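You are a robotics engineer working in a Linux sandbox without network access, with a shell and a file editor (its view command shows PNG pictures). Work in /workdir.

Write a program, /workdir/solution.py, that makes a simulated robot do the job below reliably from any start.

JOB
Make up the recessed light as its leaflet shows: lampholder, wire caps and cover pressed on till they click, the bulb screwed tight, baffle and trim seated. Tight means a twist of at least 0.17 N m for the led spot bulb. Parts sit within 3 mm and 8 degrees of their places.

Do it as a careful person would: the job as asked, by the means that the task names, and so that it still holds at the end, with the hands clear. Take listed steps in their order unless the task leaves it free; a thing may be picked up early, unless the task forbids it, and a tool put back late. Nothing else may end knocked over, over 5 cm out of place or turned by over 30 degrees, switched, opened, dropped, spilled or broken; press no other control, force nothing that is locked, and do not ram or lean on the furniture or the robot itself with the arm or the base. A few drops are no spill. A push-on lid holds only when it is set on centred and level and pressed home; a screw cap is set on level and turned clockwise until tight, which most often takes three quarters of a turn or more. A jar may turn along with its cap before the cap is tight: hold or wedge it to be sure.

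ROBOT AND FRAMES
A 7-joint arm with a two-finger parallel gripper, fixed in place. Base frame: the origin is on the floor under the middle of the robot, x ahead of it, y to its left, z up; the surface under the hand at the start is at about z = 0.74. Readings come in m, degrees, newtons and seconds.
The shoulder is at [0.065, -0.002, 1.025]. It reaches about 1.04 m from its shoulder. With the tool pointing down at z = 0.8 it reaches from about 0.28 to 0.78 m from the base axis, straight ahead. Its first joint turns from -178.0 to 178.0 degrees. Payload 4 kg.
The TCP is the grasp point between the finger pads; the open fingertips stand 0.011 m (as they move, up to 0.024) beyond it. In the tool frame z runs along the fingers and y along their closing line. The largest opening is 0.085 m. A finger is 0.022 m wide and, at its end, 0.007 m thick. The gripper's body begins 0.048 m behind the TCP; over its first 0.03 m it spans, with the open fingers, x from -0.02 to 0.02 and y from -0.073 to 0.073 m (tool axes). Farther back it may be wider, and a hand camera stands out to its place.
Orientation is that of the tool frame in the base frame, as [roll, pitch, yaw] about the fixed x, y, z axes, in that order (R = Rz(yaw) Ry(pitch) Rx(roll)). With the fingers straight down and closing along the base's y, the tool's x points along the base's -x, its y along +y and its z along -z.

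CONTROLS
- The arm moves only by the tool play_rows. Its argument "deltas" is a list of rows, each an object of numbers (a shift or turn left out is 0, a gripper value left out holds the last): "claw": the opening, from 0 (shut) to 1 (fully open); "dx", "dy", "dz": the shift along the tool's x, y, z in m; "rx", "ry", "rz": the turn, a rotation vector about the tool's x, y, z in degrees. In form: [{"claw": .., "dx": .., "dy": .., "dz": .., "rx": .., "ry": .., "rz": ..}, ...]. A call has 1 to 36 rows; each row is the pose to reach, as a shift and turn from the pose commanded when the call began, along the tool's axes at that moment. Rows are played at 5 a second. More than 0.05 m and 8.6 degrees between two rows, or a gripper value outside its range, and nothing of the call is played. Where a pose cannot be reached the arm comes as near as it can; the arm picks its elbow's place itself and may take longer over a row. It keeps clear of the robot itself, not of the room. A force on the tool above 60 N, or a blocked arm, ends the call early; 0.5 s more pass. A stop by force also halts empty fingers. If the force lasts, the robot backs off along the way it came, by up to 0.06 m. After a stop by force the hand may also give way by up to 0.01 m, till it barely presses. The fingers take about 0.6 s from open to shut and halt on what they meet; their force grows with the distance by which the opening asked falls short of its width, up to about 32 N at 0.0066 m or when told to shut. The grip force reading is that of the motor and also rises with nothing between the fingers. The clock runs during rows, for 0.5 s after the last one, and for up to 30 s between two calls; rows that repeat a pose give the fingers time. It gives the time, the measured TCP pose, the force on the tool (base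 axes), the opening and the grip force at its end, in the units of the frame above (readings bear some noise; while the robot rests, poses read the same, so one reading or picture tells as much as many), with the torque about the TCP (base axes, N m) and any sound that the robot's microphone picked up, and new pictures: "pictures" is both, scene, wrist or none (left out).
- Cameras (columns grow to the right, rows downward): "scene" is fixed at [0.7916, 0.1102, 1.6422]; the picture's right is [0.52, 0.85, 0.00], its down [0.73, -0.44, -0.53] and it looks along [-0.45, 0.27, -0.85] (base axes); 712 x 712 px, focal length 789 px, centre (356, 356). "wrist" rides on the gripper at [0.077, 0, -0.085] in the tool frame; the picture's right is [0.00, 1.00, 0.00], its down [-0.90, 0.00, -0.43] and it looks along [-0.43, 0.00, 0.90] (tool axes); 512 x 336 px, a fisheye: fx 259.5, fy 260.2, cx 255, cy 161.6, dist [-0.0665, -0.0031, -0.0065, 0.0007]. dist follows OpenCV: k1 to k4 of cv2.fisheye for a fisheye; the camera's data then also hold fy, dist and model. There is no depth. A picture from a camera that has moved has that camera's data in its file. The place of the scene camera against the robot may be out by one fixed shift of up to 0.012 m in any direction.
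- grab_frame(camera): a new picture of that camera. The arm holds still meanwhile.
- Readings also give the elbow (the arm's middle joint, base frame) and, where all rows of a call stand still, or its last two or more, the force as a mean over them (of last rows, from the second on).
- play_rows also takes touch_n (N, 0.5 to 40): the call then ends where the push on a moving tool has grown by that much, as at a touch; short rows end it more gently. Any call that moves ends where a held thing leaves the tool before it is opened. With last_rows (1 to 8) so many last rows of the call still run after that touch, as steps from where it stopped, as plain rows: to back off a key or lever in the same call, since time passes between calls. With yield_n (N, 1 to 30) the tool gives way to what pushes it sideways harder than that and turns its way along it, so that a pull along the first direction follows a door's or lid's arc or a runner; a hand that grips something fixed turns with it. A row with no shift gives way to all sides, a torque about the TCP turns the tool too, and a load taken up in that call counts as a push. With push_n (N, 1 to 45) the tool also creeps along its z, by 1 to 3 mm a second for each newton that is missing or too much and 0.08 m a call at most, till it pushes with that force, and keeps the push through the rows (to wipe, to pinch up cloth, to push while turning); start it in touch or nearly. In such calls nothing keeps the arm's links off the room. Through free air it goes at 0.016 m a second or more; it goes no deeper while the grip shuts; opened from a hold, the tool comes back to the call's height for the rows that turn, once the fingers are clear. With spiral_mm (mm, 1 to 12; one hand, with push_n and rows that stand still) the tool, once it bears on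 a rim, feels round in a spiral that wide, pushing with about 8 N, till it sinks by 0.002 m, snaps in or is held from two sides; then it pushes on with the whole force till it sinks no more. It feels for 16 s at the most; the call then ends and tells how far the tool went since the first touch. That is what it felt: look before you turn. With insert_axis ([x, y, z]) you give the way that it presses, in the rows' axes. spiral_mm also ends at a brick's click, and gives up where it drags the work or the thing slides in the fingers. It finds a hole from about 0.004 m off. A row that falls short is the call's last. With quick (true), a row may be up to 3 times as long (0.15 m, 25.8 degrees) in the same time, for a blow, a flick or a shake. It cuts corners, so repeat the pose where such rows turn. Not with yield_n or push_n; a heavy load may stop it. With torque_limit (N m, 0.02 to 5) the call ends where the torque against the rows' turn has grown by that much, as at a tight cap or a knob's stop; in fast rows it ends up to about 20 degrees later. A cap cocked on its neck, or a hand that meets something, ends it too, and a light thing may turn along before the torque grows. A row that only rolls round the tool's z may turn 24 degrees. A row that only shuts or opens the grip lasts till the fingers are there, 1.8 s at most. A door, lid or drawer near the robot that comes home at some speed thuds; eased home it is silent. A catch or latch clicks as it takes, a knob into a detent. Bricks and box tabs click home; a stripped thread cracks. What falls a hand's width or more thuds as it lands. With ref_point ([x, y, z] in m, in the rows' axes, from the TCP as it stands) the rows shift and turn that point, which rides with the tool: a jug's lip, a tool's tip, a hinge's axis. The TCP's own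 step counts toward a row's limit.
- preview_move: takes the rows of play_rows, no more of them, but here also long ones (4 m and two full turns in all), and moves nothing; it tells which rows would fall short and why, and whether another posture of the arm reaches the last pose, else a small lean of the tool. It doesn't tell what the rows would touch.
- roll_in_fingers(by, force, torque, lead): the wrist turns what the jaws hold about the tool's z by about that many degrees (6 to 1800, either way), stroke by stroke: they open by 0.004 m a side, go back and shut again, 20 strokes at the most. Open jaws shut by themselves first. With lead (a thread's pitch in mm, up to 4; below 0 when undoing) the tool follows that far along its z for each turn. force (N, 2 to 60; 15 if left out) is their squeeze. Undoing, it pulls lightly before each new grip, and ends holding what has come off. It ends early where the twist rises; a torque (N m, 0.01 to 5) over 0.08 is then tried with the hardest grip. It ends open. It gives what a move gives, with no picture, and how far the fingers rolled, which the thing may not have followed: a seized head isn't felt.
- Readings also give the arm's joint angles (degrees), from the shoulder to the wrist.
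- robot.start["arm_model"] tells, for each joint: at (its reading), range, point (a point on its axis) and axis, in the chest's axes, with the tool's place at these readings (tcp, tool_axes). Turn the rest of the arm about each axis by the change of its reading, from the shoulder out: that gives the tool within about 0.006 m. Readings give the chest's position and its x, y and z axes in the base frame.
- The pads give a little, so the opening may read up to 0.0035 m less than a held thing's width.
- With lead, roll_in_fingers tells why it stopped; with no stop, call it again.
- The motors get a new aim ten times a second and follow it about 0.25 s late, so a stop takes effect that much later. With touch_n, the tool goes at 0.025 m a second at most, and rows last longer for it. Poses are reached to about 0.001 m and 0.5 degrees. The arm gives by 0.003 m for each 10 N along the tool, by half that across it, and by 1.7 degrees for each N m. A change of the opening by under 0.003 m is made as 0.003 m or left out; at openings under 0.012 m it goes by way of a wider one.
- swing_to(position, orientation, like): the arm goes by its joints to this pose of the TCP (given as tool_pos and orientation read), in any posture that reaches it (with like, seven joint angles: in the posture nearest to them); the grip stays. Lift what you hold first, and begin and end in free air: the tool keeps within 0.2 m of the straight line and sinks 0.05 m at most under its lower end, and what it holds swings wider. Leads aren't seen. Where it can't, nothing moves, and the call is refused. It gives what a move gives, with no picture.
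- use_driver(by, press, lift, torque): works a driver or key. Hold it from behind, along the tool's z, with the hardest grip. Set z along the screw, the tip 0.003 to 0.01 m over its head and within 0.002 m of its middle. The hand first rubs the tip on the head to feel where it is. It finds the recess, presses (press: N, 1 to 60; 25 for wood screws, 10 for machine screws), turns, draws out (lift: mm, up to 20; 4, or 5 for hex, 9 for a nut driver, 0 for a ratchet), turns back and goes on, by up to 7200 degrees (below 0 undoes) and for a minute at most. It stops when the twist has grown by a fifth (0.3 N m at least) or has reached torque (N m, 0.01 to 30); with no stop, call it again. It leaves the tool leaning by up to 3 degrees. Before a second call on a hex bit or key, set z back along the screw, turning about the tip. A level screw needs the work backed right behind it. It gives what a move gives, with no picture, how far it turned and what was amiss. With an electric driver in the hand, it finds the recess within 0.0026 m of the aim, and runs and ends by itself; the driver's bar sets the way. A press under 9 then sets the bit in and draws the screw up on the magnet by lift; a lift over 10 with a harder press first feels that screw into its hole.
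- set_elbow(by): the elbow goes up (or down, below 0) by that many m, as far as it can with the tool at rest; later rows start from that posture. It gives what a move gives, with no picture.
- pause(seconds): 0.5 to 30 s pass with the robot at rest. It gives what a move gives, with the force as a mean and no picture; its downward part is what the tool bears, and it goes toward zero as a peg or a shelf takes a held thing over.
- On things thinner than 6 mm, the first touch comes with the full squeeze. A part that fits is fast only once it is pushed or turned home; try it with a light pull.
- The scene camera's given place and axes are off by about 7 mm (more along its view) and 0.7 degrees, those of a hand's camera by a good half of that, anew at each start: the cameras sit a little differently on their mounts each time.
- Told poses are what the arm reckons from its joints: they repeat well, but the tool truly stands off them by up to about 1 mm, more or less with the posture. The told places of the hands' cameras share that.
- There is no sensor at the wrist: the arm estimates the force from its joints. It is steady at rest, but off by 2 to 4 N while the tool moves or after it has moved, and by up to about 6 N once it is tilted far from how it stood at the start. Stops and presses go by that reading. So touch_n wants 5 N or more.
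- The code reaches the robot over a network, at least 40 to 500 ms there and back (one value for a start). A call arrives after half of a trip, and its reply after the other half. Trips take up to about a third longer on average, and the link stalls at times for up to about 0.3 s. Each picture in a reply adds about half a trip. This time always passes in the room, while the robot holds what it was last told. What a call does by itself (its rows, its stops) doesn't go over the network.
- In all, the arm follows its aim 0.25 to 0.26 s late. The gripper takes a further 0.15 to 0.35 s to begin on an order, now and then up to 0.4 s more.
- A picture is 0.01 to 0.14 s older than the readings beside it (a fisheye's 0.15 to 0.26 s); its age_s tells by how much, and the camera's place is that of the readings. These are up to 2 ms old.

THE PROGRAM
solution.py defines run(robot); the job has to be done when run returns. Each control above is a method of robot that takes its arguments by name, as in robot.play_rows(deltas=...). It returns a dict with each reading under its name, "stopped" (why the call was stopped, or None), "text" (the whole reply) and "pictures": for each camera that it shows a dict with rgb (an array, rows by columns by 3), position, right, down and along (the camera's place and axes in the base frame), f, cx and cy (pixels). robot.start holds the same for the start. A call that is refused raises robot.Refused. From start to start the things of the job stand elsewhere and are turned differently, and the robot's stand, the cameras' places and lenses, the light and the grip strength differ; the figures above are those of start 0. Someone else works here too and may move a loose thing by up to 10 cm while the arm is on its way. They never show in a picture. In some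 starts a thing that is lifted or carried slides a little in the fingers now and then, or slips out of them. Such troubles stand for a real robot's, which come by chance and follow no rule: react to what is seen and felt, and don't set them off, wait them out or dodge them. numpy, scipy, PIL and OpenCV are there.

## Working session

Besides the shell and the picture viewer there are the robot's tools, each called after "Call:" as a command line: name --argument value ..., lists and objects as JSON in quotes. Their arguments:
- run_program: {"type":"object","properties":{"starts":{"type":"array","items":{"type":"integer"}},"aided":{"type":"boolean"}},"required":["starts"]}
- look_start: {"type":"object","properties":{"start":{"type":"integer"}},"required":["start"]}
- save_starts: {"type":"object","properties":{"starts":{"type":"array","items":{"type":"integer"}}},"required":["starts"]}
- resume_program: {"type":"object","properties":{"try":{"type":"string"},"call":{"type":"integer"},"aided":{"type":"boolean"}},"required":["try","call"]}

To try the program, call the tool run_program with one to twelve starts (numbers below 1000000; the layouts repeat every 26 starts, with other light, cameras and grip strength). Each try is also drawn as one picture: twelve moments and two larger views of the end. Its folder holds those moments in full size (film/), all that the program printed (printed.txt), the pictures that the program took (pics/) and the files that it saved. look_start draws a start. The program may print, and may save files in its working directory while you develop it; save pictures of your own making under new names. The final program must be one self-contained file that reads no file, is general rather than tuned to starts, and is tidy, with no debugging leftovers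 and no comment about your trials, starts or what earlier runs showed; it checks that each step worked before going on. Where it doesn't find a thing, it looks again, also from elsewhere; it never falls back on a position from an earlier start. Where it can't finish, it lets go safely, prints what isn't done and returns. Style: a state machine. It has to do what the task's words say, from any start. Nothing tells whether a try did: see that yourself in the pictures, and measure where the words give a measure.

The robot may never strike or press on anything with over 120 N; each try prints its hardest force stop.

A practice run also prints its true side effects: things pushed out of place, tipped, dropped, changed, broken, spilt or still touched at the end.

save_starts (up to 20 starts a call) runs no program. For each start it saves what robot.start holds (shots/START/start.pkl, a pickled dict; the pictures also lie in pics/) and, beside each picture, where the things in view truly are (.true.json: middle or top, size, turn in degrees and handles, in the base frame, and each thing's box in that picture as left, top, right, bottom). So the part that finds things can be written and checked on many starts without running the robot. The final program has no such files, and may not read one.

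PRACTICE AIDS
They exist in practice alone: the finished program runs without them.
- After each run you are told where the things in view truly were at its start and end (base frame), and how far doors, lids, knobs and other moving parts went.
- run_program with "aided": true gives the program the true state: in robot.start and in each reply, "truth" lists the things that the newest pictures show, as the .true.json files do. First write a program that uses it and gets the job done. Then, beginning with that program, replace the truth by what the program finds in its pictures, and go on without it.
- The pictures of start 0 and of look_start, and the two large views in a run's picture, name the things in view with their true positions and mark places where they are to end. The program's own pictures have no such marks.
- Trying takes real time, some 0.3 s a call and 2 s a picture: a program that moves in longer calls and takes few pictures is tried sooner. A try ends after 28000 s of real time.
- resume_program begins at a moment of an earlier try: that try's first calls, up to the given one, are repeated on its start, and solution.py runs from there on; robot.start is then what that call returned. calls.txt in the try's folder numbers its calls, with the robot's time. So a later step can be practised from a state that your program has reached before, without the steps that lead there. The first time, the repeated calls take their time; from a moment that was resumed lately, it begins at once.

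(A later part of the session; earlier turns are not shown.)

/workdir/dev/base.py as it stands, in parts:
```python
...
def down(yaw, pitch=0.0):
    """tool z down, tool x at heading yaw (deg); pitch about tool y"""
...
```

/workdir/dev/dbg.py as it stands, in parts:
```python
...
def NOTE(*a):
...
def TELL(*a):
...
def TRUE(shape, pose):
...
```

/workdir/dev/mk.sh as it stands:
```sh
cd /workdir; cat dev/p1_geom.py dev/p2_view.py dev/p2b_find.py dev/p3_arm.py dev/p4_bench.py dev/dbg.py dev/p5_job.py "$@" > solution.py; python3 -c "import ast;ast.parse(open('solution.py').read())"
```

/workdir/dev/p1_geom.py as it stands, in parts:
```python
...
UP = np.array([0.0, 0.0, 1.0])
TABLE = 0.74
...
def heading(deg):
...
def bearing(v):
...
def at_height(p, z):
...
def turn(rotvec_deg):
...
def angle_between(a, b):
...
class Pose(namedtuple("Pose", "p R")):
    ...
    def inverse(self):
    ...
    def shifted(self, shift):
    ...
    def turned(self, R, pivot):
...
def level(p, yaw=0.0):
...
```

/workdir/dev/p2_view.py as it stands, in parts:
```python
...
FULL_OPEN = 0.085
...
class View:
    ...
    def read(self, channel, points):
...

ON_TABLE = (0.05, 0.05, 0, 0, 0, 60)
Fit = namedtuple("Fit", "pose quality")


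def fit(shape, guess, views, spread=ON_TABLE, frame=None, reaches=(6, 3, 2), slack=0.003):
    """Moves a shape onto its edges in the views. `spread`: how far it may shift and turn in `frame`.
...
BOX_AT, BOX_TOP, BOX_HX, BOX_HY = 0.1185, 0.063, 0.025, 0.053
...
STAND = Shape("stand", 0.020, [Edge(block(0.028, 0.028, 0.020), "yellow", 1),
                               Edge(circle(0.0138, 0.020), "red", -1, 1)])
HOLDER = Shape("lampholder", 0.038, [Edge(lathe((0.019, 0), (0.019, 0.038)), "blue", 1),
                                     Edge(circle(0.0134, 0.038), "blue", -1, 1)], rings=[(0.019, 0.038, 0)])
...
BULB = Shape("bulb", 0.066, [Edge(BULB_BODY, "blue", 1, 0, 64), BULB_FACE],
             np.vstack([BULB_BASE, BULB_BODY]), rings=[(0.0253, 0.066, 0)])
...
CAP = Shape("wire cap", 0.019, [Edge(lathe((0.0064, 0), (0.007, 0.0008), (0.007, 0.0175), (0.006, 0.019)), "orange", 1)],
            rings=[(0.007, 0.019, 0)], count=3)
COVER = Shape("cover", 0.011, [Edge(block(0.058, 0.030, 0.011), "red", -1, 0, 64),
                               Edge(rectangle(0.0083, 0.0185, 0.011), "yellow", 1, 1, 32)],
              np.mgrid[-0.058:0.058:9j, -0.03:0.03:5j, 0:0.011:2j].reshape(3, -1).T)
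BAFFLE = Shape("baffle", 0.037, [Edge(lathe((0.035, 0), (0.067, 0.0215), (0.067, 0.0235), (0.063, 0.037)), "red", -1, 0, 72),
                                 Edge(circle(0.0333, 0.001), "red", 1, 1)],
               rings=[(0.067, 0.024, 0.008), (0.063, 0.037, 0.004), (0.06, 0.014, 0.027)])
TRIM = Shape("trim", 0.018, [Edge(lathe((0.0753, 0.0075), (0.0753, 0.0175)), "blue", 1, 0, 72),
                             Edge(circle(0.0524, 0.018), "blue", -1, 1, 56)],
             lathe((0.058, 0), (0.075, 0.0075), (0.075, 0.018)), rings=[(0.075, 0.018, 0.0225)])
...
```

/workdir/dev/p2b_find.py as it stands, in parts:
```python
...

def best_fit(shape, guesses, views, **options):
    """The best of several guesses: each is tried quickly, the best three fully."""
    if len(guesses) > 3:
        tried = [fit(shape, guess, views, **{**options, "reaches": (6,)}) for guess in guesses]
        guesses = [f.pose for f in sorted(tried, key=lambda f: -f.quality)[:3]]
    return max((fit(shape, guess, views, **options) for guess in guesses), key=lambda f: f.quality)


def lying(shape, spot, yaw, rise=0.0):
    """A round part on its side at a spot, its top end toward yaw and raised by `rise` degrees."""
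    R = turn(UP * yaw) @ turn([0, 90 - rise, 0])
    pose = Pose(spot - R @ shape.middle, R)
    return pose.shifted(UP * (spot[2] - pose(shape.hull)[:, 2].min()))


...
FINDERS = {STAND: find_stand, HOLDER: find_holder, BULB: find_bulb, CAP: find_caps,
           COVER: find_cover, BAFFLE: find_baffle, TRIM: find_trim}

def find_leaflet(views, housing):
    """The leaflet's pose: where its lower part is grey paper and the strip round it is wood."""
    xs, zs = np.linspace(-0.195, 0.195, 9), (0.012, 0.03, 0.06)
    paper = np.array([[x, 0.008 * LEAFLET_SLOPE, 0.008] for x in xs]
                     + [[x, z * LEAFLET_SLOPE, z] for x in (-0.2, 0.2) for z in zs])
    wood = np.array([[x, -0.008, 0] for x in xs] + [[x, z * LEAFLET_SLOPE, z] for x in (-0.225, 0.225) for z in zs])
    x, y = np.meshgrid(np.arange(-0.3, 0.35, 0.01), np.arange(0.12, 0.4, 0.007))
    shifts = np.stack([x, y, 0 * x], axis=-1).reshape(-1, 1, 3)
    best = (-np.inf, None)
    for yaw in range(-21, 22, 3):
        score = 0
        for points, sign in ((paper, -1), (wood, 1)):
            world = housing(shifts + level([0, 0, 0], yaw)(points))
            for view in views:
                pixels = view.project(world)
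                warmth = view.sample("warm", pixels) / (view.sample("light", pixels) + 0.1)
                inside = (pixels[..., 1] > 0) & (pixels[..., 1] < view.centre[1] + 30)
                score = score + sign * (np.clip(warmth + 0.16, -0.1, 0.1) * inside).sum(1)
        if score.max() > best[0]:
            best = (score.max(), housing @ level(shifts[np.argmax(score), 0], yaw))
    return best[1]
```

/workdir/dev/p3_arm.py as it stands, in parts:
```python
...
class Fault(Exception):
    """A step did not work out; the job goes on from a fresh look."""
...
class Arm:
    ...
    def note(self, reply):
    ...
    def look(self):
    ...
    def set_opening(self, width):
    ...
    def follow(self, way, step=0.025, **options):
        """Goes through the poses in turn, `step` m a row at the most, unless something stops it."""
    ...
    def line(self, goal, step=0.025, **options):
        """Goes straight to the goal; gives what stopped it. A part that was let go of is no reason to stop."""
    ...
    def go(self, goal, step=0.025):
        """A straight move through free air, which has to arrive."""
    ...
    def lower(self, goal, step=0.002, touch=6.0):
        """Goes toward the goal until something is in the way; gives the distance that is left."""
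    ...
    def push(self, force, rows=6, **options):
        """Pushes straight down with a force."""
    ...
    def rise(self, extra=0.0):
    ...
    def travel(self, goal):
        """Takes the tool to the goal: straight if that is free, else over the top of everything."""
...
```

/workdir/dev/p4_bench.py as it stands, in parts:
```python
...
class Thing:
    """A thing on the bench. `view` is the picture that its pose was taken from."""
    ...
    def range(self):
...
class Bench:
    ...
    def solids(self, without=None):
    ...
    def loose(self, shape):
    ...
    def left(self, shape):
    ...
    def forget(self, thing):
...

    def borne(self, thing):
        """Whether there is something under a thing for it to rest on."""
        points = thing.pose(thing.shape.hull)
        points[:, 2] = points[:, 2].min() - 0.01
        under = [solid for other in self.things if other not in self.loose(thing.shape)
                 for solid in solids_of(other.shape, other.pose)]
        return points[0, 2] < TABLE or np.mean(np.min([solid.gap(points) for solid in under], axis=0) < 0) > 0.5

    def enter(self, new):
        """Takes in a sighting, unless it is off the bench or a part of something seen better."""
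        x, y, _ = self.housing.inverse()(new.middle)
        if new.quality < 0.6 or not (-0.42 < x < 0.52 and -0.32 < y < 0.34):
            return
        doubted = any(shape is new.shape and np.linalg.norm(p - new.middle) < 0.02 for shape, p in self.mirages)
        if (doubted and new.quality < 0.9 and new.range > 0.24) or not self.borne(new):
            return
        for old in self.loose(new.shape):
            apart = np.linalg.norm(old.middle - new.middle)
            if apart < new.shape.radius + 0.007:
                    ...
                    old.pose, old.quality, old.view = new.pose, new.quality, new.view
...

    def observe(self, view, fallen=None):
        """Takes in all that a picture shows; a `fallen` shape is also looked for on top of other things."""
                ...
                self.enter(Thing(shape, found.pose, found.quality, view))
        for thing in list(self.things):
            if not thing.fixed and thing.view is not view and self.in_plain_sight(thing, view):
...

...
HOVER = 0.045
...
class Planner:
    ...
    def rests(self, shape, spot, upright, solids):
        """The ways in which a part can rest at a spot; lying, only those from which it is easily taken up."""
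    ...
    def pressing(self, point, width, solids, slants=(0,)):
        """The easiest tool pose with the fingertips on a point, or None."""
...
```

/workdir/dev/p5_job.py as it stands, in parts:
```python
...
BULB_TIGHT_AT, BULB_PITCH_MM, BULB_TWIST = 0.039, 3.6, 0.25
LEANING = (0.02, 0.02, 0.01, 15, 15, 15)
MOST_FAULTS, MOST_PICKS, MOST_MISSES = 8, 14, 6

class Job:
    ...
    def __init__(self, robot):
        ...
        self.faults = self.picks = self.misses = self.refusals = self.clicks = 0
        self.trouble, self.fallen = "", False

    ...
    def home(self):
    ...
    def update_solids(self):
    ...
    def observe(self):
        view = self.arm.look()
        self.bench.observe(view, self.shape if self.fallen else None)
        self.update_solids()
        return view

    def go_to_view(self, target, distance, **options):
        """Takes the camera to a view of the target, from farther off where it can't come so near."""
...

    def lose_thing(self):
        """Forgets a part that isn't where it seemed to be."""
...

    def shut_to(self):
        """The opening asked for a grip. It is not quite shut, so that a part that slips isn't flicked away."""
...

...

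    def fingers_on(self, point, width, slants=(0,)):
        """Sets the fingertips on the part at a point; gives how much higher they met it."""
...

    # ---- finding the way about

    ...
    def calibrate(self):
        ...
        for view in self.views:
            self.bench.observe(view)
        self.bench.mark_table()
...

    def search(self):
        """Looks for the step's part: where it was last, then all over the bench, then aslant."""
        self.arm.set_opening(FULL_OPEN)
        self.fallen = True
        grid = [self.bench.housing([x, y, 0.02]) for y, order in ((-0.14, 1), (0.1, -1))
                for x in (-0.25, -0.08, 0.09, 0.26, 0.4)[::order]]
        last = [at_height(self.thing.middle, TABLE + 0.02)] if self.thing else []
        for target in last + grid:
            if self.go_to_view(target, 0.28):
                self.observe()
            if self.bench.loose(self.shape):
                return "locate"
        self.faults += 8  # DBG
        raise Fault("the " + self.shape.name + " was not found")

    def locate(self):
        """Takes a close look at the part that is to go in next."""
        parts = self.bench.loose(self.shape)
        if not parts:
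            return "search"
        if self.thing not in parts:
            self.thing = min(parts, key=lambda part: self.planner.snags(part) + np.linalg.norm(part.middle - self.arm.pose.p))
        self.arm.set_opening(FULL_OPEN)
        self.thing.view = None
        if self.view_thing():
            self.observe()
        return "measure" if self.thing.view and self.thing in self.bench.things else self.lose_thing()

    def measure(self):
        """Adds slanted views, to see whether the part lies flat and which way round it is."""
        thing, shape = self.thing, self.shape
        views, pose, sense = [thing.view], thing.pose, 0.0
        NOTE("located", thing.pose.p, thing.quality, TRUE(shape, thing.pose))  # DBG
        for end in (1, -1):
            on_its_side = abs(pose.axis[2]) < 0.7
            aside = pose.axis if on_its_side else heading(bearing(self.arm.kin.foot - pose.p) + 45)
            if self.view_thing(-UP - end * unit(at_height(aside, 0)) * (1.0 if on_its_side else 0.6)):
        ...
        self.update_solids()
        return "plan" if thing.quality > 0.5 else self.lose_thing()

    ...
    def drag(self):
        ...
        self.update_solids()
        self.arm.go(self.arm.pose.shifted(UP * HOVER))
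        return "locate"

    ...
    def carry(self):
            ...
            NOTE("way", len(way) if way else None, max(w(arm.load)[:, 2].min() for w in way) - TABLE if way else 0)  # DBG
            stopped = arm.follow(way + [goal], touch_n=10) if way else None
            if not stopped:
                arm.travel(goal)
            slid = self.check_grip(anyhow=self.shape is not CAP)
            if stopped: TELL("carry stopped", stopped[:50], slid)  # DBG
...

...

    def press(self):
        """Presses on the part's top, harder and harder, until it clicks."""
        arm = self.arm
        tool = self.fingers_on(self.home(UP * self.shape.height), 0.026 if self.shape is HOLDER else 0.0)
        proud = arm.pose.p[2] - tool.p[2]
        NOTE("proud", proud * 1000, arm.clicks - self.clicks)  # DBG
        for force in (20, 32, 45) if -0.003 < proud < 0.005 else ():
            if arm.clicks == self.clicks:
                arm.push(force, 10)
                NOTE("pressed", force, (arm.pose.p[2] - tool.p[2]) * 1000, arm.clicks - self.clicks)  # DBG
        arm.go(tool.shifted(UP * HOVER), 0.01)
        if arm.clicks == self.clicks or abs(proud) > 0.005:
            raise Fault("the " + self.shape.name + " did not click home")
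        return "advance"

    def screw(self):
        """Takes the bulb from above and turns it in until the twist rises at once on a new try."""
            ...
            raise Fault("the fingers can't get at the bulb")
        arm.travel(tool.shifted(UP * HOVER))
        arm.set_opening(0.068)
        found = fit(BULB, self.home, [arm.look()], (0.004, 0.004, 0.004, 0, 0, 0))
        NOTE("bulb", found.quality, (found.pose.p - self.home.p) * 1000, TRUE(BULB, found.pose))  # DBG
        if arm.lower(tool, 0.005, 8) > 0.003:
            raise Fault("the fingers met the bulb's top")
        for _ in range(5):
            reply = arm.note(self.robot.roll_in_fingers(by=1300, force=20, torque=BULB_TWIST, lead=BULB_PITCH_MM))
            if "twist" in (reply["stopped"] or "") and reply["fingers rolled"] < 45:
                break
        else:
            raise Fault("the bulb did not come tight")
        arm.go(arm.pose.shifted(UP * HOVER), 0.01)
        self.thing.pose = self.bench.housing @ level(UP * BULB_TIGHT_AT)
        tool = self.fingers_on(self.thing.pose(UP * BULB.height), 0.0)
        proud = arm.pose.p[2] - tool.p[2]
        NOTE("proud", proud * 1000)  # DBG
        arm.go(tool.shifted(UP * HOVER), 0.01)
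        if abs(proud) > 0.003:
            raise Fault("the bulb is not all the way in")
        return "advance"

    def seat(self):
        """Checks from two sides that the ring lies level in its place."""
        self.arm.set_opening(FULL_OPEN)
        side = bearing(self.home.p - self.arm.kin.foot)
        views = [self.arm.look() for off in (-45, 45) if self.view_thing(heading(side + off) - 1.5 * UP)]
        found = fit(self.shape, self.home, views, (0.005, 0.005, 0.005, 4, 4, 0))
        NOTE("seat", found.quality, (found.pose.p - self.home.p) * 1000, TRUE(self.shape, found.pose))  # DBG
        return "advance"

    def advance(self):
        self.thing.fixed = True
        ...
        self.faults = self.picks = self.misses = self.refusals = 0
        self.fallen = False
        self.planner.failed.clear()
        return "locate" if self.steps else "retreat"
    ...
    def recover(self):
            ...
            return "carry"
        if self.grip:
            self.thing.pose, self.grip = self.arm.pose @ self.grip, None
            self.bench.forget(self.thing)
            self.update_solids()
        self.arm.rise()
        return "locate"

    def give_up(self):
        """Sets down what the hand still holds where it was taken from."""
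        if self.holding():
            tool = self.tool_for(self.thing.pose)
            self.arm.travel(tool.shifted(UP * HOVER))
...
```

```bash
cd /workdir; python3 - <<'E'
p='dev/p2b_find.py'; s=open(p).read()
old=s[s.index('def best_fit('):s.index('def lying(')]
new='''def best_fit(shape, guesses, views, quick=(6,), keep=3, **options):
    """The best of several guesses: each is tried quickly, the best few fully."""
    if len(guesses) > keep:
        tried = [fit(shape, guess, views, **{**options, "reaches": quick}) for guess in guesses]
        guesses = [f.pose for f in sorted(tried, key=lambda f: -f.quality)[:keep]]
    return max((fit(shape, guess, views, **options) for guess in guesses), key=lambda f: f.quality)


'''
s=s.replace(old,new)
s=s.replace('''def find_leaflet(''','''def find_anywhere(shape, views, home, taken):
    """A part that may lean or lie on top of other things, from several views; it is at none of the `taken` places."""
    guesses = [home, home.shifted(UP * 0.01)] + [found.pose for height in np.arange(0, 0.11, 0.02)
                                                 for found in FINDERS[shape](views[0], TABLE + height)]
    guesses = [pose for pose in guesses if all(np.linalg.norm(pose(shape.middle) - p) > 0.012 for p in taken)]
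    guesses += [pose.turned(turn(heading(side) * 22), pose(shape.middle)) for pose in guesses for side in range(0, 360, 60)]
    return best_fit(shape, guesses, views, (10, 5), 8, spread=LEANING, reaches=(8, 5, 3, 2))


def find_leaflet(''')
open(p,'w').write(s)
p='dev/p2_view.py'; s=open(p).read()
s=s.replace('ON_TABLE = (0.05, 0.05, 0, 0, 0, 60)\n','ON_TABLE = (0.05, 0.05, 0, 0, 0, 60)\nLEANING = (0.02, 0.02, 0.01, 15, 15, 15)\n')
open(p,'w').write(s)

p='dev/p4_bench.py'; s=open(p).read()
s=s.replace(s[s.index('    def borne('):s.index('    def enter(')],'')
s=s.replace("        if (doubted and new.quality < 0.9 and new.range > 0.24) or not self.borne(new):","        if doubted and new.quality < 0.9 and new.range > 0.24:")
old=s[s.index('    def observe('):s.index('        for thing in list(self.things):')]
new='''    def observe(self, view):
        """Takes in all that a picture shows on the table."""
        for shape, finder in FINDERS.items():
            for found in sorted(finder(view, TABLE) if self.left(shape) else (), key=lambda f: -f.quality):
                self.enter(Thing(shape, found.pose, found.quality, view))
'''
s=s.replace(old,new)
open(p,'w').write(s)

p='dev/p5_job.py'; s=open(p).read()
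s=s.replace("LEANING = (0.02, 0.02, 0.01, 15, 15, 15)\n","")
s=s.replace('self.trouble, self.fallen = "", False','self.trouble, self.spots = "", []')
s=s.replace("self.bench.observe(view, self.shape if self.fallen else None)","self.bench.observe(view)")
s=s.replace("        self.fallen = False\n","")
old=s[s.index('    def lose_thing('):s.index('    def shut_to(')]
new='''    def miss(self, count=1):
        self.misses += count
        if self.misses > MOST_MISSES:
            self.faults = max(self.faults, MOST_FAULTS)
            raise Fault("the " + self.shape.name + " was not found")

    def forget_thing(self):
        self.bench.forget(self.thing)
        self.update_solids()

    def lose_thing(self):
        """Forgets a part that isn't where it seemed to be."""
        TELL("not where it was", self.thing.quality, self.thing.middle, TRUE(self.shape, self.thing.pose))  # DBG
        self.bench.mirages.append((self.shape, self.thing.middle))
        self.forget_thing()
        self.miss()
        return "locate"

    def is_home(self, pose):
        """Whether a part sits at its place, though it may not be fast yet."""
        x, y, z = self.home.inverse()(pose.p)
        lowest = -0.013 if self.shape is BULB else -0.004
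        return np.hypot(x, y) < 0.003 and lowest < z < 0.003 and angle_between(pose.axis, UP) < (2 if self.shape.radius > 0.05 else 8)

'''
s=s.replace(old,new)
old=s[s.index('    def fingers_on('):s.index('    # ---- finding the way about')]
new='''    def fingers_on(self, point, width=0.0, slants=(0,)):
        """Sets the fingertips on the part at a point; gives how much higher they met it."""
        arm = self.arm
        tool = self.planner.pressing(point, width, self.bench.solids(self.thing), slants)
        if tool is None:
            raise Fault("the fingers can't get at the " + self.shape.name)
        arm.travel(tool.shifted(UP * HOVER))
        arm.set_opening(width)
        if arm.lower(tool.shifted(UP * 0.008), 0.005, 8) < 0.003:
            arm.line(tool.shifted(-UP * 0.004), 0.002, touch_n=6)
            arm.push(8, 4)
        NOTE("proud", (arm.pose.p[2] - tool.p[2]) * 1000, arm.clicks - self.clicks)  # DBG
        return arm.pose.p[2] - tool.p[2]

    def lift_hand(self):
        self.arm.go(self.arm.pose.shifted(UP * HOVER), 0.01)

'''
s=s.replace(old,new)
s=s.replace('''        self.update_solids()
        self.arm.go(self.arm.pose.shifted(UP * HOVER), 0.01)

    def fingers_on''','''        self.update_solids()
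        self.lift_hand()

    def fingers_on''')
old=s[s.index('    def search('):s.index('    def locate(')]
new='''    def search(self):
        """Looks for the step's part all over the table; failing that, on and in the larger things."""
        self.miss(2)
        self.arm.set_opening(FULL_OPEN)
        grid = [self.bench.housing([x, y, 0.02]) for y, order in ((-0.14, 1), (0.1, -1))
                for x in (-0.25, -0.08, 0.09, 0.26, 0.4)[::order]]
        last = [at_height(self.thing.middle, TABLE + 0.02)] if self.thing else []
        for target in last + grid:
            if self.go_to_view(target, 0.28):
                self.observe()
            if self.bench.loose(self.shape):
                return "locate"
        self.spots = [self.bench.housing([x, 0, 0.04]) for x in (0.0, BOX_AT)] + [
            thing.middle for shape in (BAFFLE, TRIM, COVER, STAND) for thing in self.bench.loose(shape)]
        return "examine"

    def examine(self):
        """Looks from three sides for a part that has fallen or sits amiss, however and on whatever it rests."""
        if not self.spots:
            return "locate"
        spot, arm = self.spots.pop(0), self.arm
        arm.set_opening(FULL_OPEN)
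        side = bearing(spot - arm.kin.foot)
        views = [arm.look() for slant in (0 * UP, 0.4 * heading(side + 60), 0.4 * heading(side - 60))
                 if self.go_to_view(spot, 0.2, along=slant - UP)]
        taken = [thing.middle for thing in self.bench.things if thing.shape is self.shape]
        found = find_anywhere(self.shape, views, self.home, taken) if len(views) > 1 else Fit(self.home, 0.0)
        TELL("examined", found.quality, self.bench.housing.inverse()(found.pose(self.shape.middle)), TRUE(self.shape, found.pose))  # DBG
        if found.quality < 0.5:
            return "examine"
        self.thing, self.spots = Thing(self.shape, found.pose, found.quality, views[0]), []
        self.bench.things.append(self.thing)
        self.update_solids()
        return "measure"

'''
s=s.replace(old,new)
s=s.replace('''        return "plan" if thing.quality > 0.5 else self.lose_thing()''','''        if thing.quality < 0.5:
            return self.lose_thing()
        return self.steps[0].finish if self.is_home(thing.pose) else "plan"''')
s=s.replace('''            stopped = arm.follow(way + [goal], touch_n=10) if way else None
            if not stopped:
                arm.travel(goal)
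''','''            DROP(self, way)  # DBG
            stopped = arm.follow(way + [goal], touch_n=10) if way else arm.travel(goal)
''')
old=s[s.index('    def press('):s.index('    def screw(')]
new='''    def press(self):
        """Presses on the part's top, harder and harder, until it clicks."""
        arm = self.arm
        proud = self.fingers_on(self.home(UP * self.shape.height), 0.026 if self.shape is HOLDER else 0.0)
        in_place = -0.004 < proud < 0.004
        for force in (20, 32, 45):
            if in_place and arm.clicks == self.clicks:
                arm.push(force, 10)
                NOTE("pressed", force, arm.clicks - self.clicks)  # DBG
        self.lift_hand()
        if not in_place or arm.clicks == self.clicks:
            raise Amiss("the " + self.shape.name + " did not click home")
        return "advance"

'''
s=s.replace(old,new)
old=s[s.index('        arm.travel(tool.shifted(UP * HOVER))\n        arm.set_opening(0.068)'):s.index('    def advance(')]
new='''        arm.travel(tool.shifted(UP * HOVER))
        arm.set_opening(0.068)
        found = fit(BULB, self.home, [arm.look()], (0.004, 0.004, 0.004, 0, 0, 0))
        NOTE("bulb", found.quality, (found.pose.p - self.home.p) * 1000, TRUE(BULB, found.pose))  # DBG
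        if arm.lower(tool, 0.005, 8) > 0.003:
            raise Amiss("the fingers met the bulb's top")
        for _ in range(5):
            reply = arm.note(self.robot.roll_in_fingers(by=1300, force=20, torque=BULB_TWIST, lead=BULB_PITCH_MM))
            if "twist" in (reply["stopped"] or "") and reply["fingers rolled"] < 45:
                break
        else:
            raise Amiss("the bulb did not come tight")
        self.lift_hand()
        self.thing.pose = self.bench.housing @ level(UP * BULB_TIGHT_AT)
        proud = self.fingers_on(self.thing.pose(UP * BULB.height))
        self.lift_hand()
        if abs(proud) > 0.003:
            raise Amiss("the bulb is not all the way in")
        return "advance"

    def seat(self):
        """Feels at three points that the ring lies level and all the way down."""
        for side in (0, 120, 240):
            proud = self.fingers_on(self.home(0.058 * heading(side) + UP * self.shape.height))
            self.lift_hand()
            if abs(proud) > 0.0028:
                raise Amiss("the " + self.shape.name + " is not seated")
        return "advance"

'''
s=s.replace(old,new).replace("Amiss(","Fault(")
old=s[s.index('        if self.grip:\n            self.thing.pose, self.grip = self.arm.pose'):s.index('    def give_up(')]
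new='''        if self.grip:
            self.thing.pose, self.grip = self.arm.pose @ self.grip, None
            self.spots = [at_height(self.thing.middle, TABLE + 0.02)]
        elif self.thing and np.linalg.norm(self.thing.pose.p - self.home.p) < 0.02:
            self.spots = [self.thing.middle]
        self.arm.rise()
        if self.spots:
            self.forget_thing()
        return "examine"

'''
s=s.replace(old,new)
s=s.replace("        self.arm.go(self.arm.pose.shifted(UP * HOVER))\n        return \"locate\"","        self.lift_hand()\n        return \"locate\"")
s=s.replace('MOST_FAULTS, MOST_PICKS, MOST_MISSES = 8, 14, 6','MOST_FAULTS, MOST_PICKS, MOST_MISSES = 6, 14, 4')
open(p,'w').write(s)

open('dev/dbg.py','a').write('''
DROPS = ""
_rng = [None]; _dropped = set()
def DROP(job, way):
    key = (len(job.steps),)
    if not way or not job.move.final or key in _dropped or job.shape.name.split()[-1] not in DROPS: return
    _rng[0] = _rng[0] or np.random.default_rng(int(abs(job.robot.start["pictures"]["scene"]["position"][0]) * 1e6) + len(DROPS))
    _dropped.add(key)
    if job.shape is CAP and _rng[0].random() < 0.5: return
    k = max(1, int(len(way) * _rng[0].uniform(0.45, 1.05)))
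    job.arm.follow(way[:k])
    job.arm.set_opening(job.arm.width + 0.012); job.arm.set_opening(job.shut_to() if job.shape.radius < 0.05 else 0.085); job.arm.width = 0.0
    raise Fault("test drop at %s" % job.bench.housing.inverse()((job.arm.pose @ job.grip)(job.shape.middle)).round(3))
''')
E
sh dev/mk.sh; grep -n "def recover" -A32 dev/p5_job.py
```

```text
458:    def recover(self):
459-        """Frees the hand, puts aside what it still holds and takes the step up again."""
460-        if self.planner is None:
461-            self.bench = None
462-            self.arm.rise(0.1)
463-            return "survey"
464-        if not self.steps:
465-            return "retreat"
466-        if self.holding():
467-            self.arm.go(self.arm.pose.shifted(UP * 0.01))
468-            self.check_grip(anyhow=self.shape is not CAP)
469-            grasp = self.move.grasp._replace(grip=self.grip, posture=self.arm.joints)
470-            moves = self.planner.ways_aside(self.thing, [grasp], True) or self.planner.ways_aside(self.thing, [grasp], False)
471-            self.move = moves[0] if moves else self.move._replace(place=self.thing.pose, final=False)
472-            return "carry"
473-        if self.grip:
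474-            self.thing.pose, self.grip = self.arm.pose @ self.grip, None
475-            self.spots = [at_height(self.thing.middle, TABLE + 0.02)]
476-        elif self.thing and np.linalg.norm(self.thing.pose.p - self.home.p) < 0.02:
477-            self.spots = [self.thing.middle]
478-        self.arm.rise()
479-        if self.spots:
480-            self.forget_thing()
481-        return "examine"
482-
483-    def give_up(self):
484-        """Sets down what the hand still holds where it was taken from."""
485-        if self.holding():
486-            tool = self.tool_for(self.thing.pose)
487-            self.arm.travel(tool.shifted(UP * HOVER))
488-            self.arm.lower(tool.shifted(-UP * 0.004))
489-            self.let_go(self.thing.pose, 0.004)
490-        return "retreat"
```

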